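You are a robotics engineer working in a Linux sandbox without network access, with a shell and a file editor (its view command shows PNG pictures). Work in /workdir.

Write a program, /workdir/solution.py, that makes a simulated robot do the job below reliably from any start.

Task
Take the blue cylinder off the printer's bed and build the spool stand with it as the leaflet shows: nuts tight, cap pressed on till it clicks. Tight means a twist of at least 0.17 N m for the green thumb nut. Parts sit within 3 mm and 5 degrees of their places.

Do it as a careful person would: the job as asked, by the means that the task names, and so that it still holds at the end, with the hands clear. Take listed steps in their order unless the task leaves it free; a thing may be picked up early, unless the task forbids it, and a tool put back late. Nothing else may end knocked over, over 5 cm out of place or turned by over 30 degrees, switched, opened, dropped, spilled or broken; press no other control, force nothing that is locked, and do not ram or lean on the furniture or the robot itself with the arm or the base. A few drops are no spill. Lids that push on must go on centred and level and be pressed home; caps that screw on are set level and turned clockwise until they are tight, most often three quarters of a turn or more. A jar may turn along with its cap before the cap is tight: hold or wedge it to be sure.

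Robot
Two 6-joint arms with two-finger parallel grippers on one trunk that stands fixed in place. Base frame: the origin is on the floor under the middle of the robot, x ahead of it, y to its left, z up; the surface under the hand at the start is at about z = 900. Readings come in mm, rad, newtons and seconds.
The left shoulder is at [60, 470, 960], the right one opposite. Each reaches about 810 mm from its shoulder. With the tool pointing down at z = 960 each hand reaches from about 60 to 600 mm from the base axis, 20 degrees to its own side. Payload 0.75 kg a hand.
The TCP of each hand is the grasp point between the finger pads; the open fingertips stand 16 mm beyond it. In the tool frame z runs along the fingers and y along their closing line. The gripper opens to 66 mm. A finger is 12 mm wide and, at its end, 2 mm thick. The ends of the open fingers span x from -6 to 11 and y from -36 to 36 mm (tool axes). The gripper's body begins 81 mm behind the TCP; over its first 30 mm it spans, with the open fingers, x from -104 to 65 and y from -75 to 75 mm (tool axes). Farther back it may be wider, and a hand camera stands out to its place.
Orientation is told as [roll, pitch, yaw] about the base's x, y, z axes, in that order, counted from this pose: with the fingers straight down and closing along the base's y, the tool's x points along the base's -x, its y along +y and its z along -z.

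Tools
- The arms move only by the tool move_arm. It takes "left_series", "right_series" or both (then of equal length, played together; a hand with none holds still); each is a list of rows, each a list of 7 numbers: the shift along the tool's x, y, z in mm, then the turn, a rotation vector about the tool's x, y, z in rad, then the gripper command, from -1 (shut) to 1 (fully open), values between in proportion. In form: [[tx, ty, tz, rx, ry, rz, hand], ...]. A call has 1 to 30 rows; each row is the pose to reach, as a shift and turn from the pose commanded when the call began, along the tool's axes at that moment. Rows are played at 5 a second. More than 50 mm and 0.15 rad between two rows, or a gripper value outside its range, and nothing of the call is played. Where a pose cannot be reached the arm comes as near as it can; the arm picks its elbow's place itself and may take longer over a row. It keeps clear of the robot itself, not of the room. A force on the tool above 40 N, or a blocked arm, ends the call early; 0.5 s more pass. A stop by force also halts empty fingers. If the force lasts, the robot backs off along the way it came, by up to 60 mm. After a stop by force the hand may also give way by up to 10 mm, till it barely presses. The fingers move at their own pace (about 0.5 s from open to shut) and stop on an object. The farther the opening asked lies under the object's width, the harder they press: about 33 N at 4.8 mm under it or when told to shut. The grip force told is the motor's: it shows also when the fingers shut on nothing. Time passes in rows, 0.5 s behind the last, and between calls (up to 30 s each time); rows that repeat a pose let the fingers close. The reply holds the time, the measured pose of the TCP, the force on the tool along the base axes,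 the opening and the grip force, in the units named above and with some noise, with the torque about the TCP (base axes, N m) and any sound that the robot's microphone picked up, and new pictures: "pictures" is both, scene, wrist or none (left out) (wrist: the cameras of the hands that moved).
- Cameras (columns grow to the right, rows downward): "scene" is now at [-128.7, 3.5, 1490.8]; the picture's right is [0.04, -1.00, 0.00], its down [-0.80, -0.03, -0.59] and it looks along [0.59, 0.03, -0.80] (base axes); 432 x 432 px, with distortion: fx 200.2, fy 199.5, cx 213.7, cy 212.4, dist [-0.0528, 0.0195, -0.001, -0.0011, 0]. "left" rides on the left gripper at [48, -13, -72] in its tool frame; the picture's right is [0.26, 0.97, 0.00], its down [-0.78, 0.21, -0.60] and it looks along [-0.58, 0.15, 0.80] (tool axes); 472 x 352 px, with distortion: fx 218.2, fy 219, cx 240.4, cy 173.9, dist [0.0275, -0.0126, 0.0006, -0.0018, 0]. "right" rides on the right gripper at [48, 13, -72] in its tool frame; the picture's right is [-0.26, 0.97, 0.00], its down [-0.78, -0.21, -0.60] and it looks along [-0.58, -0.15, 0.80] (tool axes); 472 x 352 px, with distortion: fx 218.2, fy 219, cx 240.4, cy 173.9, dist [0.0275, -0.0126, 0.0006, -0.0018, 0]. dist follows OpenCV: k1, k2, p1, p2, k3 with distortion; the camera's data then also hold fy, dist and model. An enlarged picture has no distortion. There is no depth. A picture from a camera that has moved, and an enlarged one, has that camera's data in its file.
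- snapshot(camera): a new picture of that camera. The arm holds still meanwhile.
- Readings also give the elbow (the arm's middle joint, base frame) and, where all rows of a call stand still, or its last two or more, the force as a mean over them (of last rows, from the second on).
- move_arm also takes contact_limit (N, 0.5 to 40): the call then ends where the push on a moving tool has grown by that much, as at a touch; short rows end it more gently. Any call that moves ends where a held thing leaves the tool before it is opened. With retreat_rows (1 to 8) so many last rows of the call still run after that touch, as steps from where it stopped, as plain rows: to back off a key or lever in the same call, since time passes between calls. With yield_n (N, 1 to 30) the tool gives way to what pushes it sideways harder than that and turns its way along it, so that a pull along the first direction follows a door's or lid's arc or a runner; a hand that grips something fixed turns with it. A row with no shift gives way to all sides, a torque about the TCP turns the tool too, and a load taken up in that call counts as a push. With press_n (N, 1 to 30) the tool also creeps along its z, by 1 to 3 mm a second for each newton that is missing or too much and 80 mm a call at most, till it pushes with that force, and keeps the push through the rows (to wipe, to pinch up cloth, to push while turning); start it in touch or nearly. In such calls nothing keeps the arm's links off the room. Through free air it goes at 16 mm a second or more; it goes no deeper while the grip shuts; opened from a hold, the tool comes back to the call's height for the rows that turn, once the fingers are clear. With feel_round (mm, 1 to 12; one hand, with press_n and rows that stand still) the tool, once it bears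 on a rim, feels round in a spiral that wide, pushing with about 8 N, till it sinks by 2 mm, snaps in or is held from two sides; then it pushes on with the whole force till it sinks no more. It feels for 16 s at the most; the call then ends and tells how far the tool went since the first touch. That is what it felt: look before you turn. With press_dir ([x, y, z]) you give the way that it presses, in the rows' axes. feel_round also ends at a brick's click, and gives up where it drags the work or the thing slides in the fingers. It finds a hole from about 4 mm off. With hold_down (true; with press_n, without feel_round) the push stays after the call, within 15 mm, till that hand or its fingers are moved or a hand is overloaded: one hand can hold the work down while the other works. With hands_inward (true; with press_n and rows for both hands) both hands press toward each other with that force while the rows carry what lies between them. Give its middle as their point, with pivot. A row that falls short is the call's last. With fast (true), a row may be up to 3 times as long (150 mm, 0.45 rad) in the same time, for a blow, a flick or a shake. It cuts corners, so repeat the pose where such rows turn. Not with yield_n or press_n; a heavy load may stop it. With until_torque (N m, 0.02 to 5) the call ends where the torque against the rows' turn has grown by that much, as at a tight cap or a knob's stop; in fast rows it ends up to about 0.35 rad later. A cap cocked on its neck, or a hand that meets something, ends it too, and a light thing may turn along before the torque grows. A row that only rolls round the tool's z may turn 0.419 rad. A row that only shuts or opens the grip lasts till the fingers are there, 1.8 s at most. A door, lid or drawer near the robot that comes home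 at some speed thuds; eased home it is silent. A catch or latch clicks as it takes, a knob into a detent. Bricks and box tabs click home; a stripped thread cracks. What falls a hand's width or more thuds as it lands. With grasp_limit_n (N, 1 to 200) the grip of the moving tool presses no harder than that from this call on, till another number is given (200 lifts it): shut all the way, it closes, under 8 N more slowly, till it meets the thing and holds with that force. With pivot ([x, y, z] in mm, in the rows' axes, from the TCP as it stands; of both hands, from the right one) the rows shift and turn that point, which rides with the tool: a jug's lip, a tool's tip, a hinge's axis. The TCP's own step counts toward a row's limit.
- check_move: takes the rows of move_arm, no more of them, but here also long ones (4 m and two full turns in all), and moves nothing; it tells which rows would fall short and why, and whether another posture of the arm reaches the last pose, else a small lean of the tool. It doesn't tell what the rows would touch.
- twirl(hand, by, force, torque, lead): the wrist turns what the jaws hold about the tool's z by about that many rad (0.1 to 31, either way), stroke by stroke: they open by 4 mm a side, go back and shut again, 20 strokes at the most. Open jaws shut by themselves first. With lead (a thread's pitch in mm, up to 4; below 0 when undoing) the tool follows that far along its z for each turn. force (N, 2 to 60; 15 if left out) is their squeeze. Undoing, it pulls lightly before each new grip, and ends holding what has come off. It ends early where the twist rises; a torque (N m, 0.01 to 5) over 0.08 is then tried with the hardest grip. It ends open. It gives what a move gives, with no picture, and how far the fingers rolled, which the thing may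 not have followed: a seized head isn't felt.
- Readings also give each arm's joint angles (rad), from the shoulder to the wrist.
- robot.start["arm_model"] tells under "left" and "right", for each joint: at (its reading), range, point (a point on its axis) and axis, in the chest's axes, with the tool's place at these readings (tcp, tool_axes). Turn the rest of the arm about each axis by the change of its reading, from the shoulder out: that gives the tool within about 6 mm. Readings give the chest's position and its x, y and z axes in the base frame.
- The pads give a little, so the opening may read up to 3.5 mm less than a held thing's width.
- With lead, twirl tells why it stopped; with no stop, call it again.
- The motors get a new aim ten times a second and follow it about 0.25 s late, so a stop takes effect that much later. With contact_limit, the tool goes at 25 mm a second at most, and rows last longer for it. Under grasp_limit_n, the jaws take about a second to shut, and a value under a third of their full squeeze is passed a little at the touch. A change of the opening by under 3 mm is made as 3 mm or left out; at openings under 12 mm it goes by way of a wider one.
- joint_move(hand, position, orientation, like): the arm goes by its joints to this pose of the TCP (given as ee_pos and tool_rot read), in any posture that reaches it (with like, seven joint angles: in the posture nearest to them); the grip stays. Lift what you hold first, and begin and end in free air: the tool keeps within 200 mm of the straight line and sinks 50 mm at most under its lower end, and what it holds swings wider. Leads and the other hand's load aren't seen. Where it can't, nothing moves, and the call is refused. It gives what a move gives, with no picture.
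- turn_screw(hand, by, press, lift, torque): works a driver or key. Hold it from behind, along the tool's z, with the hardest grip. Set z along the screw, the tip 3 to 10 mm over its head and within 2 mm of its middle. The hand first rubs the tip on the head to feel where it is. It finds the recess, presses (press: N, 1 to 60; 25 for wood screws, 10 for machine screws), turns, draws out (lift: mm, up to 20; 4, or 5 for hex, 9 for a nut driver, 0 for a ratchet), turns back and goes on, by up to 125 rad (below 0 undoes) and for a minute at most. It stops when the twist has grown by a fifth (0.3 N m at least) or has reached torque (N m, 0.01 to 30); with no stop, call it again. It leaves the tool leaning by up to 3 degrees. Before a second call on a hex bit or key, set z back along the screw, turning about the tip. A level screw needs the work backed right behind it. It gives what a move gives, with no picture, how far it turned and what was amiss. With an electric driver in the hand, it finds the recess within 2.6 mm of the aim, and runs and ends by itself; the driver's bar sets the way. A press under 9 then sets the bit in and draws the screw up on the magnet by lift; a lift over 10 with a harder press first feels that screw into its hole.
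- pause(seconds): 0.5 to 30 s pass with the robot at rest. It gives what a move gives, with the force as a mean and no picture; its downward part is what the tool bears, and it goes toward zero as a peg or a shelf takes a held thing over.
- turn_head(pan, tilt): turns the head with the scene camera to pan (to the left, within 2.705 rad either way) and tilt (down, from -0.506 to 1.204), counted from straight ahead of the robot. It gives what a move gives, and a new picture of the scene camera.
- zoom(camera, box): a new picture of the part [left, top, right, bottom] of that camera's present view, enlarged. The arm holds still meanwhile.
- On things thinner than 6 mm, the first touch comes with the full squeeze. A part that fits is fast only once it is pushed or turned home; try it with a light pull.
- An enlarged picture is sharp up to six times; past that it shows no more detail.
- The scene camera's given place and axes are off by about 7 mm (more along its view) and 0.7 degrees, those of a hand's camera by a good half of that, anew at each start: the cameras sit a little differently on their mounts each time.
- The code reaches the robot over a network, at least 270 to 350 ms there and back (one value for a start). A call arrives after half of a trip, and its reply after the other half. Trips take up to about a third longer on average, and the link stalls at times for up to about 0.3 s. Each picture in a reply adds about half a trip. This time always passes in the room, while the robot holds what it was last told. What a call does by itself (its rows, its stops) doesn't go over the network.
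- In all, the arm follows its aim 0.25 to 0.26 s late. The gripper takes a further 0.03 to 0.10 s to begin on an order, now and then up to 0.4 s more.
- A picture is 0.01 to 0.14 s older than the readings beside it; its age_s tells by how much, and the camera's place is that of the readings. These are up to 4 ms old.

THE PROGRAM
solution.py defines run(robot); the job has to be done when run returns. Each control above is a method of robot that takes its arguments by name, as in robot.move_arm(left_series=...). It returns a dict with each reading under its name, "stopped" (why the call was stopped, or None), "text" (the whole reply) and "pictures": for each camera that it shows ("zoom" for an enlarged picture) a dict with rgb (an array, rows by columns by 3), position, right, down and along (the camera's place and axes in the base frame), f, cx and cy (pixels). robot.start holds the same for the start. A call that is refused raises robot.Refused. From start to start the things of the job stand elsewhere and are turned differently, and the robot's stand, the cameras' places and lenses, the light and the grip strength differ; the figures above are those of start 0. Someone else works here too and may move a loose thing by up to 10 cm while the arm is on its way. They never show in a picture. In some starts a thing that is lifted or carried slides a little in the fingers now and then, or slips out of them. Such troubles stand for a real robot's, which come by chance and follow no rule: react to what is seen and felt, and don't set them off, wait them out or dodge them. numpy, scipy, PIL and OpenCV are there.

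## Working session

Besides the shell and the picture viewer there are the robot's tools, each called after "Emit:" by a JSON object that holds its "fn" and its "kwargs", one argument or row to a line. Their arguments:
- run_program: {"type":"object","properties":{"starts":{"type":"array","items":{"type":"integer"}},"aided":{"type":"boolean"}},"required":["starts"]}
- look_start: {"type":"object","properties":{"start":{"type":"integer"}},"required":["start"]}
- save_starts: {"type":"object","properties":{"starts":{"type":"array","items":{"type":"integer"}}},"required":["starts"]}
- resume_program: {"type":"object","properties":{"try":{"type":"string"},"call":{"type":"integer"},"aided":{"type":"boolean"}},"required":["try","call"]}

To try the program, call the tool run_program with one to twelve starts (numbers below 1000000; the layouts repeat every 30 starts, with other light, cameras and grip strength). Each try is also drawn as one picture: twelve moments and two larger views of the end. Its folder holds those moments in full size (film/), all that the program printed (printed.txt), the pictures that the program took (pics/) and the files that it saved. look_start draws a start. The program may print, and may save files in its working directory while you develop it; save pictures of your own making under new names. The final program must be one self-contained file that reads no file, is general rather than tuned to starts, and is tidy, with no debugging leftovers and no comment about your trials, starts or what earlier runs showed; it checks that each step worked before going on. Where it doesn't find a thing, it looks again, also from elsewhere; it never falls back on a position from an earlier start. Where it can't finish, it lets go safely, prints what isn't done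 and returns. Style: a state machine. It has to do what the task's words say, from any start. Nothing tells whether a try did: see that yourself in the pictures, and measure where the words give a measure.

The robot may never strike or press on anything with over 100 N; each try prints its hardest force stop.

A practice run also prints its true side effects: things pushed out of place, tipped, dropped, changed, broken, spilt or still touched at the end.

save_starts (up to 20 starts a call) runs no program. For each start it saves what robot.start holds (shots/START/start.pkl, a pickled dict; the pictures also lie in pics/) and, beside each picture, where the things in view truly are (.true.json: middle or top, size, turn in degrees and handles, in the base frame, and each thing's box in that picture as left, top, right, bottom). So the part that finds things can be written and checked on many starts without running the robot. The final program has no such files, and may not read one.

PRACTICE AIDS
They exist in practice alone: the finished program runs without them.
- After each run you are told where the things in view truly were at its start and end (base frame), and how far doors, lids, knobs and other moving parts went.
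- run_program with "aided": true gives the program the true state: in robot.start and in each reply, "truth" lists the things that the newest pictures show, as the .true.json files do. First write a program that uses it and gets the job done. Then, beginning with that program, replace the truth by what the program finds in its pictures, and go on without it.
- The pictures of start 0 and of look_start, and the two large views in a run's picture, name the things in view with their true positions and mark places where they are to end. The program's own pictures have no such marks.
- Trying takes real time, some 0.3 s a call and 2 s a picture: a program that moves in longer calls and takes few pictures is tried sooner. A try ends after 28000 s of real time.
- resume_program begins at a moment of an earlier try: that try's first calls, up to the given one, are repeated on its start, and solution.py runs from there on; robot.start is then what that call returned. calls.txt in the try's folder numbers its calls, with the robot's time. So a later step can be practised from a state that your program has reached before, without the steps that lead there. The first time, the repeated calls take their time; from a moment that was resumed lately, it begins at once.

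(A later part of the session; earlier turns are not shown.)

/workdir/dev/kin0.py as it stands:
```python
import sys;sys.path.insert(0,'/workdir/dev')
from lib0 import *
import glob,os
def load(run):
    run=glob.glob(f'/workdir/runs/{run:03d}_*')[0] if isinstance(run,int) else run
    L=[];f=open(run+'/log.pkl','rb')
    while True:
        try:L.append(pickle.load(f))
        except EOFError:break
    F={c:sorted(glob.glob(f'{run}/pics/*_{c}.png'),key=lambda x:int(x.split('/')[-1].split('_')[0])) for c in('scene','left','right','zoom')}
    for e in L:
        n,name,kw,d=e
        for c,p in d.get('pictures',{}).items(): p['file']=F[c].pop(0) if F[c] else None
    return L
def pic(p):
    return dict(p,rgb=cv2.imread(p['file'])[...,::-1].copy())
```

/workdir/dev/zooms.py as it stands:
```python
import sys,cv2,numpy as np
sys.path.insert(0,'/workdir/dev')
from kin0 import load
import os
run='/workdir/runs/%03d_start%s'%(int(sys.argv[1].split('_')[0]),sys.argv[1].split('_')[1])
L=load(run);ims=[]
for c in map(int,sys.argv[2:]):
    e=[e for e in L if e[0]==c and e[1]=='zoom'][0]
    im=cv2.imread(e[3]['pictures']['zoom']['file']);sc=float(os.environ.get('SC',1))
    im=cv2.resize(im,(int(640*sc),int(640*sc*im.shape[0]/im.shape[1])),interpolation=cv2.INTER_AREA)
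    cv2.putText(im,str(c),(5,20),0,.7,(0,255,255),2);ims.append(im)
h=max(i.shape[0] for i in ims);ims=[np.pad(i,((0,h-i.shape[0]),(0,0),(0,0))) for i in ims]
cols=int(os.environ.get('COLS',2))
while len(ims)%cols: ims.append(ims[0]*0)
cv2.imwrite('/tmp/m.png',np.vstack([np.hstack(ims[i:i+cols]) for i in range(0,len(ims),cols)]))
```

Emit:
{"fn": "run_program", "kwargs": {
  "starts": [2,4,5,6,8,9,10,11,13,14,15,16],
  "aided": true
}}

```text
start 2: the program ran to its end; ended at 247 s after 115 calls; force stops 0; side effects: none; picture: runs/020_start2/film.png
truly, at the start (base frame, mm): spool stand base middle [415.0, -80.0, 931.0], turned -90.0 degrees; blue cylinder middle [737.0, -421.0, 1061.0], turned -103.0 degrees; cone clamp middle [440.0, -380.0, 925.0], turned -45.0 degrees; platter bearing middle [335.0, -230.0, 906.0], turned -141.0 degrees; spool platter middle [404.0, 116.0, 926.0], turned -126.0 degrees; green thumb nut middle [511.0, -196.0, 907.0], turned 130.0 degrees; green thumb nut middle [306.0, -133.0, 907.0], turned 103.0 degrees; end cap middle [285.0, 6.0, 910.0], turned -25.0 degrees; spool stand leaflet middle [385.0, 423.0, 1033.0], turned -91.0 degrees; foam glue dabber middle [615.0, -175.0, 925.0]; open glue pot middle [570.0, -115.0, 909.0], turned -90.0 degrees; cable chain middle [705.0, -363.0, 1229.0], slid to 0.0 (shut 0.0, open 52.0); printed base plate middle [630.0, 300.0, 909.0], turned -86.0 degrees
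truly, at the end (base frame, mm): spool stand base middle [415.0, -80.0, 931.0], turned -90.0 degrees; blue cylinder middle [415.0, -80.0, 982.0], turned -57.0 degrees; cone clamp middle [388.0, -452.0, 923.0], turned -39.0 degrees; platter bearing middle [335.0, -230.0, 906.0], turned -141.0 degrees; spool platter middle [404.0, 116.0, 926.0], turned -126.0 degrees; green thumb nut middle [511.0, -196.0, 907.0], turned 130.0 degrees; green thumb nut middle [306.0, -133.0, 907.0], turned 103.0 degrees; end cap middle [285.0, 6.0, 910.0], turned -25.0 degrees; support scrap middle [546.0, -779.0, 905.0], turned 30.0 degrees; printer print button middle [669.0, -671.0, 1052.0], slid to -0.0 (shut 0.0, open 2.0); memory stick middle [600.0, -808.0, 930.0], turned -90.0 degrees; printer heat button middle [669.0, -703.0, 1052.0], slid to -0.0 (shut 0.0, open 2.0); printer home button middle [669.0, -671.0, 1024.0], slid to -0.0 (shut 0.0, open 2.0); printer purge button middle [669.0, -735.0, 1052.0], slid to -0.0 (shut 0.0, open 2.0); printer bed out button middle [669.0, -703.0, 1024.0], slid to -0.0 (shut 0.0, open 2.0); printer stop button middle [669.0, -735.0, 1024.0], slid to -0.0 (shut 0.0, open 2.0)
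truly, parts that move: cable chain slides from 0 (shut) to 52 (open) mm: 0 at the start, 0 to 0 on the way, 0 at the end; printer print button slides from 0 (shut) to 2 (open) mm: -0 at the start, -0 to -0 on the way, -0 at the end; printer heat button slides from 0 (shut) to 2 (open) mm: -0 at the start, -0 to -0 on the way, -0 at the end; printer home button slides from 0 (shut) to 2 (open) mm: -0 at the start, -0 to -0 on the way, -0 at the end; printer purge button slides from 0 (shut) to 2 (open) mm: -0 at the start, -0 to -0 on the way, -0 at the end; printer bed out button slides from 0 (shut) to 2 (open) mm: -0 at the start, -0 to -0 on the way, -0 at the end; printer unload button slides from 0 (shut) to 2 (open) mm: -0 at the start, -0 to -0 on the way, -0 at the end; printer stop button slides from 0 (shut) to 2 (open) mm: -0 at the start, -0 to -0 on the way, -0 at the end
[59] clamp on the studs: the part is no longer where it was
The clamp is nowhere to be seen.
Not done: clamp on the studs, first nut tight, second nut tight, bearing on the shaft, platter on the shaft, cap pressed on
calls 115 cpu 35 real 370

start 4: the program ran to its end; ended at 784 s after 349 calls; force stops 0; side effects: none; picture: runs/020_start4/film.png
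truly, at the start (base frame, mm): spool stand base middle [408.0, 84.0, 931.0], turned -92.0 degrees; blue cylinder middle [727.0, -237.0, 1061.0], turned -142.0 degrees; cone clamp middle [453.0, -180.0, 925.0], turned 79.0 degrees; platter bearing middle [293.0, 15.0, 906.0], turned -136.0 degrees; spool platter middle [461.0, 257.0, 926.0], turned -104.0 degrees; green thumb nut middle [318.0, -56.0, 907.0], turned -5.0 degrees; green thumb nut middle [500.0, 152.0, 907.0], turned -105.0 degrees; end cap middle [321.0, 273.0, 910.0], turned -111.0 degrees; open glue pot middle [570.0, 35.0, 909.0], turned -90.0 degrees; sanding block middle [605.0, 290.0, 915.0], turned -32.0 degrees; foam glue dabber middle [615.0, -25.0, 925.0]; sponge middle [635.0, 145.0, 916.0]; spool stand leaflet middle [400.0, 570.0, 1033.0], turned -90.0 degrees
truly, at the end (base frame, mm): spool stand base middle [408.0, 83.0, 931.0], turned -91.0 degrees; blue cylinder middle [408.0, 83.0, 982.0], turned -112.0 degrees; cone clamp middle [408.0, 84.0, 939.0], turned 89.0 degrees; platter bearing middle [408.0, 83.0, 970.0], turned -130.0 degrees; spool platter middle [407.0, 83.0, 1002.0], turned -150.0 degrees; green thumb nut middle [407.0, 21.0, 953.0], turned -42.0 degrees; green thumb nut middle [409.0, 145.0, 953.0], turned -151.0 degrees; end cap middle [408.0, 83.0, 1048.0], turned -122.0 degrees; support scrap middle [546.0, -629.0, 905.0], turned 30.0 degrees; memory stick middle [600.0, -658.0, 930.0], turned -90.0 degrees; memory stick middle [600.0, -692.0, 930.0], turned -90.0 degrees; stick rack middle [600.0, -675.0, 907.0], turned -90.0 degrees; printer purge button middle [669.0, -585.0, 1052.0], slid to -0.0 (shut 0.0, open 2.0); printer stop button middle [669.0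, -585.0, 1024.0], slid to -0.0 (shut 0.0, open 2.0); printer heat button middle [669.0, -553.0, 1052.0], slid to -0.0 (shut 0.0, open 2.0); printer bed out button middle [669.0, -553.0, 1024.0], slid to -0.0 (shut 0.0, open 2.0)
truly, parts that move: printer purge button slides from 0 (shut) to 2 (open) mm: -0 at the start, -0 to -0 on the way, -0 at the end; printer stop button slides from 0 (shut) to 2 (open) mm: -0 at the start, -0 to -0 on the way, -0 at the end; printer heat button slides from 0 (shut) to 2 (open) mm: -0 at the start, -0 to -0 on the way, -0 at the end; printer bed out button slides from 0 (shut) to 2 (open) mm: -0 at the start, -0 to -0 on the way, -0 at the end; printer print button slides from 0 (shut) to 2 (open) mm: -0 at the start, -0 to -0 on the way, -0 at the end; printer load button slides from 0 (shut) to 2 (open) mm: -0 at the start, -0 to -0 on the way, -0 at the end; laptop lid turns from 0 (shut) to 135 (open) degrees: 123 at the start, 123 to 123 on the way, 123 at the end; cable chain slides from 0 (shut) to 52 (open) mm: 0 at the start, 0 to 0 on the way, 0 at the end
The spool stand is built.
calls 349 cpu 47 real 1730

start 5: the program ran to its end; ended at 930 s after 410 calls; force stops 0; side effects: none; picture: runs/020_start5/film.png
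truly, at the start (base frame, mm): spool stand base middle [412.0, -16.0, 931.0], turned -93.0 degrees; blue cylinder middle [766.0, -282.0, 1061.0], turned -26.0 degrees; cone clamp middle [488.0, -240.0, 925.0], turned -65.0 degrees; platter bearing middle [332.0, -165.0, 906.0], turned 129.0 degrees; spool platter middle [455.0, 169.0, 926.0], turned -144.0 degrees; green thumb nut middle [507.0, 65.0, 907.0], turned -111.0 degrees; green thumb nut middle [293.0, -241.0, 907.0], turned -90.0 degrees; end cap middle [310.0, 13.0, 910.0], turned 100.0 degrees; open glue pot middle [570.0, -15.0, 909.0], turned -90.0 degrees; foam glue dabber middle [615.0, -75.0, 925.0]; sponge middle [635.0, 95.0, 916.0]; cable chain middle [705.0, -263.0, 1229.0], slid to 0.0 (shut 0.0, open 52.0); sanding block middle [605.0, 240.0, 915.0], turned -32.0 degrees
truly, at the end (base frame, mm): spool stand base middle [413.0, -16.0, 931.0], turned -92.0 degrees; blue cylinder middle [412.0, -16.0, 982.0], turned 13.0 degrees; cone clamp middle [412.0, -16.0, 939.0], turned -92.0 degrees; platter bearing middle [412.0, -16.0, 970.0], turned 133.0 degrees; spool platter middle [412.0, -17.0, 1002.0], turned -160.0 degrees; green thumb nut middle [415.0, 46.0, 953.0], turned -172.0 degrees; green thumb nut middle [411.0, -78.0, 953.0], turned -115.0 degrees; end cap middle [412.0, -16.0, 1046.0], turned 107.0 degrees; memory stick middle [600.0, -708.0, 930.0], turned -90.0 degrees; memory stick middle [600.0, -742.0, 930.0], turned -90.0 degrees; stick rack middle [600.0, -725.0, 907.0], turned -90.0 degrees
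truly, parts that move: cable chain slides from 0 (shut) to 52 (open) mm: 0 at the start, 0 to 0 on the way, 0 at the end; printer purge button slides from 0 (shut) to 2 (open) mm: -0 at the start, -0 to -0 on the way, -0 at the end; printer heat button slides from 0 (shut) to 2 (open) mm: -0 at the start, -0 to -0 on the way, -0 at the end; printer stop button slides from 0 (shut) to 2 (open) mm: -0 at the start, -0 to -0 on the way, -0 at the end; printer bed out button slides from 0 (shut) to 2 (open) mm: -0 at the start, -0 to -0 on the way, -0 at the end; printer print button slides from 0 (shut) to 2 (open) mm: -0 at the start, -0 to -0 on the way, -0 at the end; printer power switch turns from -12 (shut) to 12 (open) degrees: 12 at the start, 12 to 12 on the way, 12 at the end; laptop lid turns from 0 (shut) to 135 (open) degrees: 123 at the start, 123 to 123 on the way, 123 at the end
[151] first nut tight: the nut cannot be made out
The spool stand is built.
calls 410 cpu 54 real 2042

start 6: the program ran to its end; ended at 630 s after 275 calls; force stops 0; side effects: none; picture: runs/020_start6/film.png
truly, at the start (base frame, mm): spool stand base middle [397.0, -124.0, 931.0], turned -80.0 degrees; blue cylinder middle [720.0, -394.0, 1061.0], turned -48.0 degrees; cone clamp middle [533.0, -365.0, 925.0], turned -144.0 degrees; platter bearing middle [349.0, -313.0, 906.0], turned 65.0 degrees; spool platter middle [457.0, 111.0, 926.0], turned 176.0 degrees; green thumb nut middle [306.0, 68.0, 907.0], turned 129.0 degrees; green thumb nut middle [535.0, -32.0, 907.0], turned -34.0 degrees; end cap middle [358.0, 160.0, 910.0], turned -146.0 degrees; foam glue dabber middle [615.0, -175.0, 925.0]; open glue pot middle [570.0, -115.0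, 909.0], turned -90.0 degrees; cable chain middle [705.0, -363.0, 1229.0], slid to 0.0 (shut 0.0, open 52.0); spool stand leaflet middle [408.0, 417.0, 1033.0], turned -89.0 degrees; sanding block middle [605.0, 140.0, 915.0], turned -32.0 degrees; sponge middle [635.0, -5.0, 916.0]; print bed middle [747.0, -422.0, 984.0], slid to 150.0 (shut 0.0, open 150.0)
truly, at the end (base frame, mm): spool stand base middle [396.0, -124.0, 931.0], turned -80.0 degrees; blue cylinder middle [396.0, -124.0, 982.0], turned -9.0 degrees; cone clamp middle [396.0, -125.0, 939.0], turned -80.0 degrees; platter bearing middle [349.0, -313.0, 906.0], turned 65.0 degrees; spool platter middle [457.0, 111.0, 926.0], turned 176.0 degrees; green thumb nut middle [385.0, -63.0, 954.0], turned 43.0 degrees; green thumb nut middle [535.0, -32.0, 907.0], turned -34.0 degrees; end cap middle [358.0, 160.0, 910.0], turned -146.0 degrees; support scrap middle [546.0, -779.0, 905.0], turned 30.0 degrees; printer print button middle [669.0, -671.0, 1052.0], slid to -0.0 (shut 0.0, open 2.0); memory stick middle [600.0, -808.0, 930.0], turned -90.0 degrees; printer heat button middle [669.0, -703.0, 1052.0], slid to -0.0 (shut 0.0, open 2.0); printer home button middle [669.0, -671.0, 1024.0], slid to -0.0 (shut 0.0, open 2.0); printer purge button middle [669.0, -735.0, 1052.0], slid to -0.0 (shut 0.0, open 2.0); printer bed out button middle [669.0, -703.0, 1024.0], slid to -0.0 (shut 0.0, open 2.0); printer stop button middle [669.0, -735.0, 1024.0], slid to -0.0 (shut 0.0, open 2.0)
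truly, parts that move: cable chain slides from 0 (shut) to 52 (open) mm: 0 at the start, 0 to 0 on the way, 0 at the end; print bed slides from 0 (shut) to 150 (open) mm: 150 at the start, 150 to 150 on the way, 150 at the end; printer heat button slides from 0 (shut) to 2 (open) mm: -0 at the start, -0 to -0 on the way, -0 at the end; printer home button slides from 0 (shut) to 2 (open) mm: -0 at the start, -0 to -0 on the way, -0 at the end; printer bed out button slides from 0 (shut) to 2 (open) mm: -0 at the start, -0 to -0 on the way, -0 at the end; printer stop button slides from 0 (shut) to 2 (open) mm: -0 at the start, -0 to -0 on the way, -0 at the end; printer load button slides from 0 (shut) to 2 (open) mm: -0 at the start, -0 to -0 on the way, -0 at the end; printer print button slides from 0 (shut) to 2 (open) mm: -0 at the start, -0 to -0 on the way, -0 at the end
[62] clamp on the studs: the right arm: stopped in row 7 (right hand): the held thing left the tool; the commanded pose is now the measured one
[174] first nut tight: the nut cannot be made out
[194] first nut tight: the nut cannot be made out
[214] first nut tight: the nut cannot be made out
[231] first nut tight: the nut cannot be made out
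[254] first nut tight: the nut cannot be made out
[271] first nut tight: the nut cannot be made out
Not done: first nut tight, second nut tight, bearing on the shaft, platter on the shaft, cap pressed on
calls 275 cpu 44 real 1385

start 8: the program ran to its end; ended at 794 s after 351 calls; force stops 0; side effects: none; picture: runs/020_start8/film.png
truly, at the start (base frame, mm): spool stand base middle [445.0, 70.0, 931.0], turned -88.0 degrees; blue cylinder middle [696.0, -283.0, 1061.0], turned -37.0 degrees; cone clamp middle [461.0, -206.0, 925.0], turned -142.0 degrees; platter bearing middle [312.0, -114.0, 906.0], turned 179.0 degrees; spool platter middle [440.0, 232.0, 926.0], turned -88.0 degrees; green thumb nut middle [343.0, 90.0, 907.0], turned 43.0 degrees; green thumb nut middle [537.0, -53.0, 907.0], turned -154.0 degrees; end cap middle [321.0, 278.0, 910.0], turned 117.0 degrees; open glue pot middle [570.0, 35.0, 909.0], turned -90.0 degrees; foam glue dabber middle [615.0, -25.0, 925.0]; sponge middle [635.0, 145.0, 916.0]; sanding block middle [605.0, 290.0, 915.0], turned -32.0 degrees
truly, at the end (base frame, mm): spool stand base middle [446.0, 69.0, 931.0], turned -86.0 degrees; blue cylinder middle [447.0, 69.0, 982.0], turned 3.0 degrees; cone clamp middle [447.0, 69.0, 939.0], turned -86.0 degrees; platter bearing middle [446.0, 69.0, 970.0], turned -168.0 degrees; spool platter middle [447.0, 69.0, 1002.0], turned -127.0 degrees; green thumb nut middle [442.0, 130.0, 953.0], turned 21.0 degrees; green thumb nut middle [451.0, 7.0, 953.0], turned -165.0 degrees; end cap middle [447.0, 69.0, 1046.0], turned 29.0 degrees; support scrap middle [546.0, -629.0, 905.0], turned 30.0 degrees; memory stick middle [600.0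, -658.0, 930.0], turned -90.0 degrees; memory stick middle [600.0, -692.0, 930.0], turned -90.0 degrees; stick rack middle [600.0, -675.0, 907.0], turned -90.0 degrees; printer purge button middle [669.0, -585.0, 1052.0], slid to -0.0 (shut 0.0, open 2.0); printer stop button middle [669.0, -585.0, 1024.0], slid to -0.0 (shut 0.0, open 2.0); printer heat button middle [669.0, -553.0, 1052.0], slid to -0.0 (shut 0.0, open 2.0); printer bed out button middle [669.0, -553.0, 1024.0], slid to -0.0 (shut 0.0, open 2.0)
truly, parts that move: printer purge button slides from 0 (shut) to 2 (open) mm: -0 at the start, -0 to -0 on the way, -0 at the end; printer stop button slides from 0 (shut) to 2 (open) mm: -0 at the start, -0 to -0 on the way, -0 at the end; printer heat button slides from 0 (shut) to 2 (open) mm: -0 at the start, -0 to -0 on the way, -0 at the end; printer bed out button slides from 0 (shut) to 2 (open) mm: -0 at the start, -0 to -0 on the way, -0 at the end; printer print button slides from 0 (shut) to 2 (open) mm: -0 at the start, -0 to -0 on the way, -0 at the end; printer home button slides from 0 (shut) to 2 (open) mm: -0 at the start, -0 to -0 on the way, -0 at the end; laptop lid turns from 0 (shut) to 135 (open) degrees: 123 at the start, 123 to 123 on the way, 123 at the end; cable chain slides from 0 (shut) to 52 (open) mm: 0 at the start, 0 to 0 on the way, 0 at the end
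The spool stand is built.
calls 351 cpu 48 real 1773

start 9: the program ran to its end; ended at 763 s after 340 calls; force stops 0; side effects: none; picture: runs/020_start9/film.png
truly, at the start (base frame, mm): spool stand base middle [396.0, 13.0, 931.0], turned -85.0 degrees; blue cylinder middle [696.0, -358.0, 1061.0], turned 158.0 degrees; cone clamp middle [475.0, -214.0, 925.0], turned -85.0 degrees; platter bearing middle [331.0, -183.0, 906.0], turned 9.0 degrees; spool platter middle [401.0, 186.0, 926.0], turned 92.0 degrees; green thumb nut middle [394.0, -118.0, 907.0], turned -169.0 degrees; green thumb nut middle [286.0, -81.0, 907.0], turned 173.0 degrees; end cap middle [298.0, 184.0, 910.0], turned 101.0 degrees; open glue pot middle [570.0, -15.0, 909.0], turned -90.0 degrees; foam glue dabber middle [615.0, -75.0, 925.0]; sanding block middle [605.0, 240.0, 915.0], turned -32.0 degrees; sponge middle [635.0, 95.0, 916.0]; spool stand leaflet middle [399.0, 520.0, 1033.0], turned -87.0 degrees
truly, at the end (base frame, mm): spool stand base middle [396.0, 12.0, 931.0], turned -84.0 degrees; blue cylinder middle [396.0, 12.0, 982.0], turned -156.0 degrees; cone clamp middle [396.0, 12.0, 939.0], turned -84.0 degrees; platter bearing middle [395.0, 12.0, 970.0], turned 23.0 degrees; spool platter middle [395.0, 13.0, 1002.0], turned 70.0 degrees; green thumb nut middle [403.0, -50.0, 953.0], turned 155.0 degrees; green thumb nut middle [390.0, 74.0, 953.0], turned 159.0 degrees; end cap middle [396.0, 12.0, 1046.0], turned 99.0 degrees; support scrap middle [546.0, -679.0, 905.0], turned 30.0 degrees; memory stick middle [600.0, -708.0, 930.0], turned -90.0 degrees; memory stick middle [600.0, -742.0, 930.0], turned -90.0 degrees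; stick rack middle [600.0, -725.0, 907.0], turned -90.0 degrees; printer purge button middle [669.0, -635.0, 1052.0], slid to -0.0 (shut 0.0, open 2.0); printer heat button middle [669.0, -603.0, 1052.0], slid to -0.0 (shut 0.0, open 2.0); printer stop button middle [669.0, -635.0, 1024.0], slid to -0.0 (shut 0.0, open 2.0); printer bed out button middle [669.0, -603.0, 1024.0], slid to -0.0 (shut 0.0, open 2.0)
truly, parts that move: printer purge button slides from 0 (shut) to 2 (open) mm: -0 at the start, -0 to -0 on the way, -0 at the end; printer heat button slides from 0 (shut) to 2 (open) mm: -0 at the start, -0 to -0 on the way, -0 at the end; printer stop button slides from 0 (shut) to 2 (open) mm: -0 at the start, -0 to -0 on the way, -0 at the end; printer bed out button slides from 0 (shut) to 2 (open) mm: -0 at the start, -0 to -0 on the way, -0 at the end; printer print button slides from 0 (shut) to 2 (open) mm: -0 at the start, -0 to -0 on the way, -0 at the end; laptop lid turns from 0 (shut) to 135 (open) degrees: 123 at the start, 123 to 123 on the way, 123 at the end; cable chain slides from 0 (shut) to 52 (open) mm: 0 at the start, 0 to 0 on the way, 0 at the end; print bed slides from 0 (shut) to 150 (open) mm: 150 at the start, 150 to 150 on the way, 150 at the end
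The spool stand is built.
calls 340 cpu 46 real 1693

start 10: the program ran to its end; ended at 889 s after 394 calls; force stops 1, the hardest at 41 N; side effects: none; picture: runs/020_start10/film.png
truly, at the start (base frame, mm): spool stand base middle [440.0, 25.0, 931.0], turned -95.0 degrees; blue cylinder middle [772.0, -298.0, 1061.0], turned 114.0 degrees; cone clamp middle [473.0, -298.0, 925.0], turned 159.0 degrees; platter bearing middle [309.0, -188.0, 906.0], turned -107.0 degrees; spool platter middle [453.0, 217.0, 926.0], turned 169.0 degrees; green thumb nut middle [304.0, 186.0, 907.0], turned 53.0 degrees; green thumb nut middle [518.0, -106.0, 907.0], turned 62.0 degrees; end cap middle [297.0, 106.0, 910.0], turned 158.0 degrees; open glue pot middle [570.0, -15.0, 909.0], turned -90.0 degrees; foam glue dabber middle [615.0, -75.0, 925.0]; sanding block middle [605.0, 240.0, 915.0], turned -32.0 degrees; sponge middle [635.0, 95.0, 916.0]; cable chain middle [705.0, -263.0, 1229.0], slid to 0.0 (shut 0.0, open 52.0); spool stand leaflet middle [372.0, 511.0, 1033.0], turned -92.0 degrees
truly, at the end (base frame, mm): spool stand base middle [439.0, 25.0, 931.0], turned -95.0 degrees; blue cylinder middle [439.0, 25.0, 982.0], turned 153.0 degrees; cone clamp middle [439.0, 24.0, 939.0], turned -95.0 degrees; spool platter middle [438.0, 25.0, 1002.0], turned 110.0 degrees; green thumb nut middle [445.0, 86.0, 953.0], turned 28.0 degrees; green thumb nut middle [434.0, -37.0, 953.0], turned 40.0 degrees; end cap middle [439.0, 25.0, 1046.0], turned 144.0 degrees; memory stick middle [600.0, -708.0, 930.0], turned -90.0 degrees; memory stick middle [600.0, -742.0, 930.0], turned -90.0 degrees; stick rack middle [600.0, -725.0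, 907.0], turned -90.0 degrees
truly, parts that move: cable chain slides from 0 (shut) to 52 (open) mm: 0 at the start, 0 to 0 on the way, 0 at the end; printer purge button slides from 0 (shut) to 2 (open) mm: -0 at the start, -0 to -0 on the way, -0 at the end; printer heat button slides from 0 (shut) to 2 (open) mm: -0 at the start, -0 to -0 on the way, -0 at the end; printer stop button slides from 0 (shut) to 2 (open) mm: -0 at the start, -0 to -0 on the way, -0 at the end; printer bed out button slides from 0 (shut) to 2 (open) mm: -0 at the start, -0 to -0 on the way, -0 at the end; printer load button slides from 0 (shut) to 2 (open) mm: -0 at the start, -0 to -0 on the way, -0 at the end; printer print button slides from 0 (shut) to 2 (open) mm: -0 at the start, -0 to -0 on the way, -0 at the end; laptop lid turns from 0 (shut) to 135 (open) degrees: 123 at the start, 123 to 123 on the way, 123 at the end
[376] cap pressed on: the left arm: stopped in row 5 (left hand): the force on the tool passed its limit at 41 N (the readings are from after the stop); the commanded pose is now the measured one
The spool stand is built.
calls 394 cpu 52 real 1982

start 11: the program ran to its end; ended at 120 s after 61 calls; force stops 0; side effects: blue cylinder is still touched; picture: runs/020_start11/film.png
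truly, at the start (base frame, mm): spool stand base middle [415.0, 70.0, 931.0], turned -90.0 degrees; blue cylinder middle [766.0, -291.0, 1061.0], turned -100.0 degrees; cone clamp middle [531.0, -218.0, 925.0], turned 166.0 degrees; platter bearing middle [315.0, 249.0, 906.0], turned -174.0 degrees; spool platter middle [432.0, 269.0, 926.0], turned 66.0 degrees; green thumb nut middle [357.0, -118.0, 907.0], turned -63.0 degrees; green thumb nut middle [518.0, 112.0, 907.0], turned -30.0 degrees; end cap middle [510.0, 51.0, 910.0], turned 10.0 degrees; open glue pot middle [570.0, 35.0, 909.0], turned -90.0 degrees; foam glue dabber middle [615.0, -25.0, 925.0]; sanding block middle [605.0, 290.0, 915.0], turned -32.0 degrees; sponge middle [635.0, 145.0, 916.0]; spool stand leaflet middle [400.0, 570.0, 1033.0], turned -90.0 degrees
truly, at the end (base frame, mm): spool stand base middle [415.0, 70.0, 931.0], turned -90.0 degrees; blue cylinder middle [248.0, -638.0, 1085.0], turned -163.0 degrees; cone clamp middle [531.0, -218.0, 925.0], turned 166.0 degrees; platter bearing middle [315.0, 249.0, 906.0], turned -174.0 degrees; spool platter middle [432.0, 269.0, 926.0], turned 66.0 degrees; green thumb nut middle [357.0, -118.0, 907.0], turned -63.0 degrees; green thumb nut middle [518.0, 112.0, 907.0], turned -30.0 degrees; end cap middle [510.0, 51.0, 910.0], turned 10.0 degrees; support scrap middle [546.0, -629.0, 905.0], turned 30.0 degrees; memory stick middle [600.0, -658.0, 930.0], turned -90.0 degrees; memory stick middle [600.0, -692.0, 930.0], turned -90.0 degrees; stick rack middle [600.0, -675.0, 907.0], turned -90.0 degrees; printer purge button middle [669.0, -585.0, 1052.0], slid to -0.0 (shut 0.0, open 2.0); printer stop button middle [669.0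, -585.0, 1024.0], slid to -0.0 (shut 0.0, open 2.0); printer heat button middle [669.0, -553.0, 1052.0], slid to -0.0 (shut 0.0, open 2.0); printer bed out button middle [669.0, -553.0, 1024.0], slid to -0.0 (shut 0.0, open 2.0)
truly, parts that move: printer purge button slides from 0 (shut) to 2 (open) mm: -0 at the start, -0 to -0 on the way, -0 at the end; printer stop button slides from 0 (shut) to 2 (open) mm: -0 at the start, -0 to -0 on the way, -0 at the end; printer heat button slides from 0 (shut) to 2 (open) mm: -0 at the start, -0 to -0 on the way, -0 at the end; printer bed out button slides from 0 (shut) to 2 (open) mm: -0 at the start, -0 to -0 on the way, -0 at the end; printer print button slides from 0 (shut) to 2 (open) mm: -0 at the start, -0 to -0 on the way, -0 at the end; laptop lid turns from 0 (shut) to 135 (open) degrees: 123 at the start, 123 to 123 on the way, 123 at the end; cable chain slides from 0 (shut) to 52 (open) mm: 0 at the start, 0 to 0 on the way, 0 at the end; print bed slides from 0 (shut) to 150 (open) mm: 150 at the start, 150 to 150 on the way, 150 at the end
[43] cylinder in the ring: the part in the hand cannot be made out
[46] cylinder in the ring: the part in the hand cannot be made out
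[49] cylinder in the ring: the part in the hand cannot be made out
[52] cylinder in the ring: the part in the hand cannot be made out
[55] cylinder in the ring: the part in the hand cannot be made out
[58] cylinder in the ring: the part in the hand cannot be made out
[59] Clearing up: there is no place to set the part down
Not done: cylinder in the ring, clamp on the studs, first nut tight, second nut tight, bearing on the shaft, platter on the shaft, cap pressed on
calls 61 cpu 16 real 197

start 13: the program ran to its end; ended at 809 s after 370 calls; force stops 0; side effects: none; picture: runs/020_start13/film.png
truly, at the start (base frame, mm): spool stand base middle [407.0, 44.0, 931.0], turned -90.0 degrees; blue cylinder middle [736.0, -276.0, 1061.0], turned -90.0 degrees; cone clamp middle [431.0, -235.0, 925.0], turned 161.0 degrees; platter bearing middle [290.0, -15.0, 906.0], turned -167.0 degrees; spool platter middle [417.0, 243.0, 926.0], turned -66.0 degrees; green thumb nut middle [506.0, 102.0, 907.0], turned 131.0 degrees; green thumb nut middle [405.0, -94.0, 907.0], turned -156.0 degrees; end cap middle [304.0, 158.0, 910.0], turned -56.0 degrees; open glue pot middle [570.0, 35.0, 909.0], turned -90.0 degrees; foam glue dabber middle [615.0, -25.0, 925.0]; sponge middle [635.0, 145.0, 916.0]; sanding block middle [605.0, 290.0, 915.0], turned -32.0 degrees
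truly, at the end (base frame, mm): spool stand base middle [407.0, 44.0, 931.0], turned -90.0 degrees; blue cylinder middle [407.0, 44.0, 982.0], turned -49.0 degrees; cone clamp middle [407.0, 44.0, 939.0], turned -90.0 degrees; platter bearing middle [406.0, 45.0, 970.0], turned -153.0 degrees; spool platter middle [406.0, 45.0, 1002.0], turned -110.0 degrees; green thumb nut middle [407.0, 106.0, 953.0], turned 97.0 degrees; green thumb nut middle [407.0, -18.0, 953.0], turned 177.0 degrees; end cap middle [407.0, 44.0, 1046.0], turned -55.0 degrees; support scrap middle [546.0, -629.0, 905.0], turned 30.0 degrees; memory stick middle [600.0, -658.0, 930.0], turned -90.0 degrees; memory stick middle [600.0, -692.0, 930.0], turned -90.0 degrees; stick rack middle [600.0, -675.0, 907.0], turned -90.0 degrees; printer purge button middle [669.0, -585.0, 1052.0], slid to -0.0 (shut 0.0, open 2.0); printer stop button middle [669.0, -585.0, 1024.0], slid to -0.0 (shut 0.0, open 2.0); printer heat button middle [669.0, -553.0, 1052.0], slid to -0.0 (shut 0.0, open 2.0); printer bed out button middle [669.0, -553.0, 1024.0], slid to -0.0 (shut 0.0, open 2.0)
truly, parts that move: printer purge button slides from 0 (shut) to 2 (open) mm: -0 at the start, -0 to -0 on the way, -0 at the end; printer power switch turns from -12 (shut) to 12 (open) degrees: 12 at the start, 12 to 12 on the way, 12 at the end; printer stop button slides from 0 (shut) to 2 (open) mm: -0 at the start, -0 to -0 on the way, -0 at the end; printer heat button slides from 0 (shut) to 2 (open) mm: -0 at the start, -0 to -0 on the way, -0 at the end; printer bed out button slides from 0 (shut) to 2 (open) mm: -0 at the start, -0 to -0 on the way, -0 at the end; laptop lid turns from 0 (shut) to 135 (open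) degrees: 123 at the start, 123 to 123 on the way, 123 at the end; cable chain slides from 0 (shut) to 52 (open) mm: 0 at the start, 0 to 0 on the way, 0 at the end; print bed slides from 0 (shut) to 150 (open) mm: 150 at the start, 150 to 150 on the way, 150 at the end
The spool stand is built.
calls 370 cpu 49 real 1861

start 14: the program ran to its end; ended at 840 s after 367 calls; force stops 0; side effects: none; picture: runs/020_start14/film.png
truly, at the start (base frame, mm): spool stand base middle [399.0, -38.0, 931.0], turned 102.0 degrees; blue cylinder middle [751.0, -327.0, 1061.0], turned 5.0 degrees; cone clamp middle [461.0, -333.0, 925.0], turned 12.0 degrees; platter bearing middle [401.0, -211.0, 906.0], turned -138.0 degrees; spool platter middle [423.0, 151.0, 926.0], turned 169.0 degrees; green thumb nut middle [293.0, -47.0, 907.0], turned 157.0 degrees; green thumb nut middle [477.0, -192.0, 907.0], turned 60.0 degrees; end cap middle [296.0, 152.0, 910.0], turned 87.0 degrees; open glue pot middle [570.0, -65.0, 909.0], turned -90.0 degrees; sponge middle [635.0, 45.0, 916.0]; sanding block middle [605.0, 190.0, 915.0], turned -32.0 degrees; foam glue dabber middle [615.0, -125.0, 925.0]; cable chain middle [705.0, -313.0, 1229.0], slid to 0.0 (shut 0.0, open 52.0)
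truly, at the end (base frame, mm): spool stand base middle [400.0, -40.0, 931.0], turned 103.0 degrees; blue cylinder middle [400.0, -40.0, 982.0], turned 46.0 degrees; cone clamp middle [400.0, -39.0, 939.0], turned 104.0 degrees; platter bearing middle [400.0, -40.0, 970.0], turned -124.0 degrees; spool platter middle [400.0, -40.0, 1002.0], turned 96.0 degrees; green thumb nut middle [385.0, 21.0, 953.0], turned 133.0 degrees; green thumb nut middle [414.0, -100.0, 953.0], turned 35.0 degrees; end cap middle [400.0, -40.0, 1046.0], turned 70.0 degrees; support scrap middle [546.0, -729.0, 905.0], turned 30.0 degrees; memory stick middle [600.0, -758.0, 930.0], turned -90.0 degrees; memory stick middle [600.0, -792.0, 930.0], turned -90.0 degrees; printer heat button middle [669.0, -653.0, 1052.0], slid to -0.0 (shut 0.0, open 2.0); printer purge button middle [669.0, -685.0, 1052.0], slid to -0.0 (shut 0.0, open 2.0); printer print button middle [669.0, -621.0, 1052.0], slid to -0.0 (shut 0.0, open 2.0); stick rack middle [600.0, -775.0, 907.0], turned -90.0 degrees; printer bed out button middle [669.0, -653.0, 1024.0], slid to -0.0 (shut 0.0, open 2.0)
truly, parts that move: cable chain slides from 0 (shut) to 52 (open) mm: 0 at the start, 0 to 0 on the way, 0 at the end; printer heat button slides from 0 (shut) to 2 (open) mm: -0 at the start, -0 to -0 on the way, -0 at the end; printer purge button slides from 0 (shut) to 2 (open) mm: -0 at the start, -0 to -0 on the way, -0 at the end; printer print button slides from 0 (shut) to 2 (open) mm: -0 at the start, -0 to -0 on the way, -0 at the end; printer bed out button slides from 0 (shut) to 2 (open) mm: -0 at the start, -0 to -0 on the way, -0 at the end; laptop lid turns from 0 (shut) to 135 (open) degrees: 123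 at the start, 123 to 123 on the way, 123 at the end; print bed slides from 0 (shut) to 150 (open) mm: 150 at the start, 150 to 150 on the way, 150 at the end; printer gantry slides from 0 (shut) to 162 (open) mm: 0 at the start, 0 to 0 on the way, 0 at the end
The spool stand is built.
calls 367 cpu 51 real 1790

start 15: the program ran to its end; ended at 767 s after 322 calls; force stops 0; side effects: none; picture: runs/020_start15/film.png
truly, at the start (base frame, mm): spool stand base middle [427.0, -41.0, 931.0], turned -89.0 degrees; blue cylinder middle [792.0, -305.0, 1062.0], turned 166.0 degrees; cone clamp middle [485.0, -267.0, 925.0], turned 35.0 degrees; platter bearing middle [356.0, -199.0, 906.0], turned -17.0 degrees; spool platter middle [460.0, 163.0, 926.0], turned -89.0 degrees; green thumb nut middle [338.0, -265.0, 907.0], turned 121.0 degrees; green thumb nut middle [535.0, 50.0, 907.0], turned -82.0 degrees; end cap middle [301.0, 70.0, 910.0], turned -10.0 degrees; open glue pot middle [570.0, -65.0, 909.0], turned -90.0 degrees; spool stand leaflet middle [424.0, 444.0, 1033.0], turned -89.0 degrees; foam glue dabber middle [615.0, -125.0, 925.0]; sanding block middle [605.0, 190.0, 915.0], turned -32.0 degrees; sponge middle [635.0, 45.0, 916.0]
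truly, at the end (base frame, mm): spool stand base middle [428.0, -42.0, 931.0], turned -88.0 degrees; blue cylinder middle [427.0, -42.0, 982.0], turned -147.0 degrees; cone clamp middle [428.0, -41.0, 939.0], turned 92.0 degrees; platter bearing middle [428.0, -42.0, 970.0], turned -10.0 degrees; spool platter middle [339.0, -201.0, 926.0], turned 155.0 degrees; green thumb nut middle [430.0, -104.0, 953.0], turned 94.0 degrees; green thumb nut middle [426.0, 20.0, 953.0], turned -144.0 degrees; end cap middle [301.0, 70.0, 910.0], turned -10.0 degrees; support scrap middle [546.0, -729.0, 905.0], turned 30.0 degrees; memory stick middle [600.0, -758.0, 930.0], turned -90.0 degrees; memory stick middle [600.0, -792.0, 930.0], turned -90.0 degrees; printer heat button middle [669.0, -653.0, 1052.0], slid to -0.0 (shut 0.0, open 2.0); printer purge button middle [669.0, -685.0, 1052.0], slid to -0.0 (shut 0.0, open 2.0); printer print button middle [669.0, -621.0, 1052.0], slid to -0.0 (shut 0.0, open 2.0); stick rack middle [600.0, -775.0, 907.0], turned -90.0 degrees; printer bed out button middle [669.0, -653.0, 1024.0], slid to -0.0 (shut 0.0, open 2.0)
truly, parts that move: printer heat button slides from 0 (shut) to 2 (open) mm: -0 at the start, -0 to -0 on the way, -0 at the end; printer purge button slides from 0 (shut) to 2 (open) mm: -0 at the start, -0 to -0 on the way, -0 at the end; printer print button slides from 0 (shut) to 2 (open) mm: -0 at the start, -0 to -0 on the way, -0 at the end; printer bed out button slides from 0 (shut) to 2 (open) mm: -0 at the start, -0 to -0 on the way, -0 at the end; laptop lid turns from 0 (shut) to 135 (open) degrees: 123 at the start, 123 to 123 on the way, 123 at the end; cable chain slides from 0 (shut) to 52 (open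) mm: 0 at the start, 0 to 0 on the way, 0 at the end; print bed slides from 0 (shut) to 150 (open) mm: 150 at the start, 150 to 150 on the way, 150 at the end; printer gantry slides from 0 (shut) to 162 (open) mm: 0 at the start, 0 to 0 on the way, 0 at the end
[315] platter on the shaft: the left arm finds no clear way
[315] platter on the shaft: the left arm finds no clear way
[315] platter on the shaft: the left arm finds no clear way
[315] platter on the shaft: the left arm finds no clear way
[315] platter on the shaft: the left arm finds no clear way
[315] platter on the shaft: the left arm finds no clear way
Not done: platter on the shaft, cap pressed on
calls 322 cpu 53 real 1709

start 16: the program ran to its end; ended at 244 s after 112 calls; force stops 0; side effects: none; picture: runs/020_start16/film.png
truly, at the start (base frame, mm): spool stand base middle [368.0, -139.0, 931.0], turned -91.0 degrees; blue cylinder middle [745.0, -480.0, 1061.0], turned -106.0 degrees; cone clamp middle [481.0, -451.0, 925.0], turned -64.0 degrees; platter bearing middle [467.0, -291.0, 906.0], turned 77.0 degrees; spool platter middle [349.0, 77.0, 926.0], turned 156.0 degrees; green thumb nut middle [480.0, -142.0, 907.0], turned 99.0 degrees; green thumb nut middle [327.0, -340.0, 907.0], turned -114.0 degrees; end cap middle [491.0, 6.0, 910.0], turned 81.0 degrees; spool stand leaflet middle [400.0, 370.0, 1033.0], turned -90.0 degrees; cable chain middle [705.0, -413.0, 1229.0], slid to 0.0 (shut 0.0, open 52.0); foam glue dabber middle [615.0, -225.0, 925.0]; open glue pot middle [570.0, -165.0, 909.0], turned -90.0 degrees
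truly, at the end (base frame, mm): spool stand base middle [368.0, -139.0, 931.0], turned -91.0 degrees; blue cylinder middle [369.0, -139.0, 982.0], turned -58.0 degrees; cone clamp middle [418.0, -476.0, 923.0], turned -82.0 degrees; platter bearing middle [467.0, -291.0, 906.0], turned 77.0 degrees; spool platter middle [349.0, 77.0, 926.0], turned 156.0 degrees; green thumb nut middle [480.0, -142.0, 907.0], turned 99.0 degrees; green thumb nut middle [327.0, -340.0, 907.0], turned -114.0 degrees; end cap middle [491.0, 6.0, 910.0], turned 81.0 degrees; support scrap middle [546.0, -829.0, 905.0], turned 30.0 degrees; printer print button middle [669.0, -721.0, 1052.0], slid to -0.0 (shut 0.0, open 2.0); printer home button middle [669.0, -721.0, 1024.0], slid to -0.0 (shut 0.0, open 2.0); printer heat button middle [669.0, -753.0, 1052.0], slid to -0.0 (shut 0.0, open 2.0); printer bed out button middle [669.0, -753.0, 1024.0], slid to -0.0 (shut 0.0, open 2.0); printer unload button middle [669.0, -721.0, 997.0], slid to -0.0 (shut 0.0, open 2.0); printer purge button middle [669.0, -785.0, 1052.0], slid to -0.0 (shut 0.0, open 2.0); printer load button middle [669.0, -753.0, 997.0], slid to -0.0 (shut 0.0, open 2.0)
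truly, parts that move: cable chain slides from 0 (shut) to 52 (open) mm: 0 at the start, 0 to 0 on the way, 0 at the end; printer print button slides from 0 (shut) to 2 (open) mm: -0 at the start, -0 to -0 on the way, -0 at the end; printer home button slides from 0 (shut) to 2 (open) mm: -0 at the start, -0 to -0 on the way, -0 at the end; printer heat button slides from 0 (shut) to 2 (open) mm: -0 at the start, -0 to -0 on the way, -0 at the end; printer bed out button slides from 0 (shut) to 2 (open) mm: -0 at the start, -0 to -0 on the way, -0 at the end; printer unload button slides from 0 (shut) to 2 (open) mm: -0 at the start, -0 to -0 on the way, -0 at the end; printer purge button slides from 0 (shut) to 2 (open) mm: -0 at the start, -0 to -0 on the way, -0 at the end; laptop lid turns from 0 (shut) to 135 (open) degrees: 123 at the start, 123 to 123 on the way, 123 at the end
[57] clamp on the studs: the part is no longer where it was
The clamp is nowhere to be seen.
Not done: clamp on the studs, first nut tight, second nut tight, bearing on the shaft, platter on the shaft, cap pressed on
calls 112 cpu 38 real 356
```

```bash
cd /workdir && cat > dev/track.py <<'E'
"""python3 dev/track.py RUNDIR namepart [from to]"""
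import pickle,sys
def entries(run):
    f=open(f'/workdir/runs/{run}/log.pkl','rb')
    while True:
        try: yield pickle.load(f)
        except EOFError: return
if __name__=='__main__':
    a,b=(map(int,sys.argv[3:5]) if len(sys.argv)>3 else (0,9999));last=None
    r='%03d_start%s'%(int(sys.argv[1].split('_')[0]),sys.argv[1].split('_')[1])
    for n,name,kw,d in entries(r):
        k=[(*map(int,t['centre']),int(t['yaw']),t.get('tilt')) for t in d.get('truth',[]) or [] if sys.argv[2] in t['name']]
        if k and k!=last:
            if a<=n<=b: print(n,*k,end='; ')
            last=k
    print()
E
python3 dev/track.py 20_2 clamp; python3 dev/track.py 20_16 clamp; python3 dev/track.py 20_6 clamp 0 80;  python3 dev/track.py 20_11 "blue cyl"; python3 dev/track.py 20_4 "end cap" 330 400; python3 dev/track.py 20_15 "spool platter"; awk '$1>=53 && $1<=60' runs/020_start2/trace.txt | cut -c1-150;  awk '$1>=335' runs/020_start4/trace.txt | grep -v "see . \(nut\|clamp\|bear\|base\|cyl\|plat\)"| cut -c1-150; for s in 2 4 5 6 8 9 10 11 13 14 15 16; do echo -n "$s:$(grep -m1 ' grip . 0 ' runs/020_start$s/trace.txt | awk '{print $8}') "; done
```

```text
0 (440, -380, 925, -45, 0); 56 (392, -448, 925, -39, 46); 57 (388, -452, 923, -39, 47); 
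0 (481, -451, 925, -64, 0); 54 (418, -476, 924, -82, 46); 55 (418, -476, 923, -82, 47); 
0 (533, -365, 925, -144, 0); 59 (533, -364, 925, -144, 0); 60 (533, -364, 960, -144, 0); 62 (435, -330, 925, -150, 0); 77 (436, -329, 925, -151, 0); 78 (436, -330, 959, -151, 0); 80 (396, -124, 1072, -79, 2); 
0 (766, -291, 1061, -100, 0); 37 (766, -293, 1062, -101, 0); 38 (767, -293, 1065, -101, 0); 39 (625, -328, 1062, -96, 48); 41 (432, 85, 1055, -61, 53); 42 (432, 85, 1056, -61, 53); 43 (432, 85, 1057, -61, 53); 44 (431, 87, 1054, -61, 53); 46 (431, 87, 1053, -61, 53); 47 (431, 86, 1053, -61, 53); 50 (432, 85, 1054, -61, 53); 52 (431, 85, 1054, -61, 53); 53 (432, 86, 1054, -61, 53); 56 (432, 86, 1055, -61, 53); 60 (248, -638, 1085, -163, 12); 
331 (407, 83, 1066, -122, 1); 333 (407, 83, 1054, -122, 1); 334 (408, 83, 1048, -122, 1); 335 (408, 83, 1048, -122, 0); 344 (407, 84, 1048, -122, 1); 345 (408, 83, 1048, -122, 0); 
0 (460, 163, 926, -89, 0); 313 (461, 162, 926, -90, 0); 314 (461, 162, 961, -90, 0); 316 (461, 161, 965, -89, 0); 317 (339, -199, 954, 155, 1); 318 (339, -200, 926, 155, 0); 319 (339, -201, 926, 155, 0); 
  54  104.4   see s base ok q0.91 s0.61 c41 e[-6.5 -1.   0.5] tilt0/0
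  54  104.4   see r base NO q0.42 s0.03 c14 e[-6.5 -1.   0.5] tilt0/0
  54  104.4   see s cylinder ok q0.82 s0.92 c44 e[-6.9 -1.   1.5] tilt0/0
  54  104.4   see r cylinder ok q0.98 s0.50 c39 e[-6.4 -1.1  1. ] tilt0/0
  54  104.4 STATE choose cylinder in the ring  real178
  54  104.4 STATE take clamp on the studs right clamp cost6.6 lean0.65 h28 hd1 sw0.00 real178
  56  114.7   go r [ 498.2 -459.7  979.8] miss[ 1.2  0.1 -2. ] dq[  0   0   5   0 -11  -5] F[-10   3  -2] Tz-0.1 o39.6
  57  114.7   see r clamp NO q0.05 s0.45 c4 e[43.1 72.3  2. ] tilt0/47
  57  114.7   see r clamp NO q0.01 s0.45 c2 e[43.1 72.3  2. ] tilt0/47
  59  114.7 SETBACK the part is no longer where it was
  59  114.7 STATE recover clamp on the studs  real197
  60  118.7   grip r 49.6 -> 49.7 0.0
 335  759.6    TEXT heard: snap
 335  759.6   grip l 53.0 -> 52.9 0.1
 336  761.8   go l [ 391.5   98.5 1097.5] miss[ 0.2  0.3 -0.6] dq[-1  1  0  4  0 -1] F[ 2  0 -6] Tz0.01 o52.9
 336  761.8 STATE check cap pressed on  real1697
 338  761.8   see s cap ok q1.00 s0.71 c25 e[ 3.4 -5.1 -1.4] tilt0/0
 338  761.8   see l cap ok q1.00 s1.00 c31 e[ 2.9 -5.5 -0.9] tilt1/0
 338  761.8 STATE press cap pressed on  real1701
 339  765.2   go l [ 409.7   79.  1109.1] miss[ 0.2  0.6 -0.2] dq[ 2 -2  4 -1 -2 -1] F[-11  11  -8] Tz-0.02 o65.9
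 340  765.2   see l cap ok q1.00 s1.00 c27 e[ 3.1 -5.6 -1.1] tilt1/0
 341  768.0   go l [ 410.    78.6 1080.2] miss[0.5 0.5 0.4] dq[ 2 -2  3 -2 -4  4] F[ 11 -13   6] Tz-0.02 o0.0
 342  770.2   go l [ 410.    78.6 1073.1] miss[-0.8  1.5  2. ] dq[ 1 -4 -1  0  7  3] F[ 8 -8 12] Tz-0.01 o0.0
 343  772.4   go l [ 410.    78.6 1073.1] miss[-1.2  2.   1.7] dq[ 0 -8  5  2  3  1] F[ 5 -4 21] Tz-0.04 o0.0
 344  773.4   go l [ 410.    78.6 1073.1] miss[-1.4  2.9  2. ] dq[ 0 -8  4  4  9 -6] F[-4  6 13] Tz-0.02 o0.0
 345  775.4   go l [ 410.    78.6 1109.1] miss[ 0.1  0.1 -1.4] dq[ 0  3 -1  2  3 -1] F[-10  12  -9] Tz-0.06 o0.0
 346  777.8   grip l 66.0 -> 65.9 0.1
 346  777.8 STATE inspect cap pressed on left cap cost0.8 lean0.40 h17 hd0 sw0.00 real1722
 347  782.7   go l [ -74.1  176.9 1092.5] miss[-0.2 -3.2 -0.7] dq[ 3 10 -8  1 -1  2] F[-2 -6  4] Tz-0.03 o65.9
 349  783.7   see s cap ok q1.00 s1.00 c25 e[ 4.1 -4.9 -2.3] tilt0/0
 349  783.7 STATE choose cap pressed on  real1730
 349  783.7 STATE finish cap pressed on  real1730
 349  783.7 zero {'left': array([-11.,   7.,  -8.,  -6., -29., -13.]), 'right': array([ -7.,  -0.,   1., -14.,  18., -17.])}
2:28.7 4:32.9 5:27.4 6:29.9 8:23.0 9:32.6 10:30.0 11:23.4 13:32.8 14:32.4 15:33.2 16:32.8 
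```

```bash
cd /workdir && python3 dev/zooms.py 20_2 56 58 && cp /tmp/m.png /tmp/a.png && python3 dev/zooms.py 20_11 39 42 && cp /tmp/m.png /tmp/b.png && python3 -c "
import cv2,numpy as np
cv2.imwrite('/tmp/m.png',np.vstack([cv2.imread('/tmp/a.png'),cv2.imread('/tmp/b.png')]))"; awk '$1>=34 && $1<=44' runs/020_start11/trace.txt | cut -c1-150
```

```text
  34   81.6   go r [ 738.2 -301.7 1095.4] miss[-0.8  0.8 -0.6] dq[ 2 -1  4  5 -5 -6] F[-14  -4   0] Tz0.01 o50.0
  35   81.6   see r cylinder ok q0.91 s0.51 c21 e[-0.8 -4.2 -0.1] tilt0/0
  36   83.5   go r [ 762.3 -295.8 1098.4] miss[-0.8  0.4 -0.1] dq[ 1 -3  4  1  3 -3] F[-16  -3  -1] Tz0.02 o50.0
  37   85.0   grip r 0 -> 29.5 23.4
  38   86.7   go r [ 762.6 -297.1 1104.7] miss[ 1.1 -0.1 -3.4] dq[ 0  6 -3  1  4  0] F[ 0 -1 -8] Tz0.01 o29.5
  39   90.6   go r [ 598.7 -337.  1091.9] miss[ 0.6 -0.2 -1. ] dq[ 0  3 -1  3 -3  0] F[12  2 -2] Tz-0.05 o29.2
  40   90.6   see r cylinder NO q0.49 s0.40 c31 e[-23.2  -7.2  -7.9] tilt0/48
  40   90.6   see r cylinder NO q0.50 s0.39 c28 e[-23.2  -7.2  -7.9] tilt0/48
  40   90.6 STATE bring cylinder in the ring  real135
  41   95.3   go r [ 415.6   65.8 1090.9] miss[ 1.1 -1.1 -0.1] dq[-2 -3  1  5  8 -4] F[-4 -8 -2] Tz0.0 o25.9
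  41   95.3 STATE fit cylinder in the ring  real142
  43   95.3   see r cylinder NO q0.27 s0.36 c16 e[-14.3 -17.4  -3.2] tilt0/53
  43   95.3   see s cylinder NO q0.22 s0.44 c57 e[-14.3 -17.4  -3.2] tilt0/53
  43   95.3   see r cylinder NO q0.45 s0.37 c12 e[-14.3 -17.4  -3.2] tilt0/53
  43   95.3   see s cylinder NO q0.12 s0.33 c6 e[-14.3 -17.4  -3.2] tilt0/53
  43   95.3 SETBACK the part in the hand cannot be made out
  43   95.3 STATE recover cylinder in the ring  real147
  43   95.3 STATE choose cylinder in the ring  real147
  43   95.3 STATE bring cylinder in the ring  real147
  44   98.1   go r [ 415.6   65.8 1090.9] miss[-0.1  0.8 -0.5] dq[ 0  3 -2 -3 -1  4] F[-3 -9  0] Tz-0.07 o25.9
  44   98.1 STATE fit cylinder in the ring  real150Traceback (most recent call last):
  File "/workdir/dev/zooms.py", line 8, in <module>
    e=[e for e in L if e[0]==c and e[1]=='zoom'][0]
      ~~~~~~~~~~~~~~~~~~~~~~~~~~~~~~~~~~~~~~~~~~^^^
IndexError: list index out of range
```

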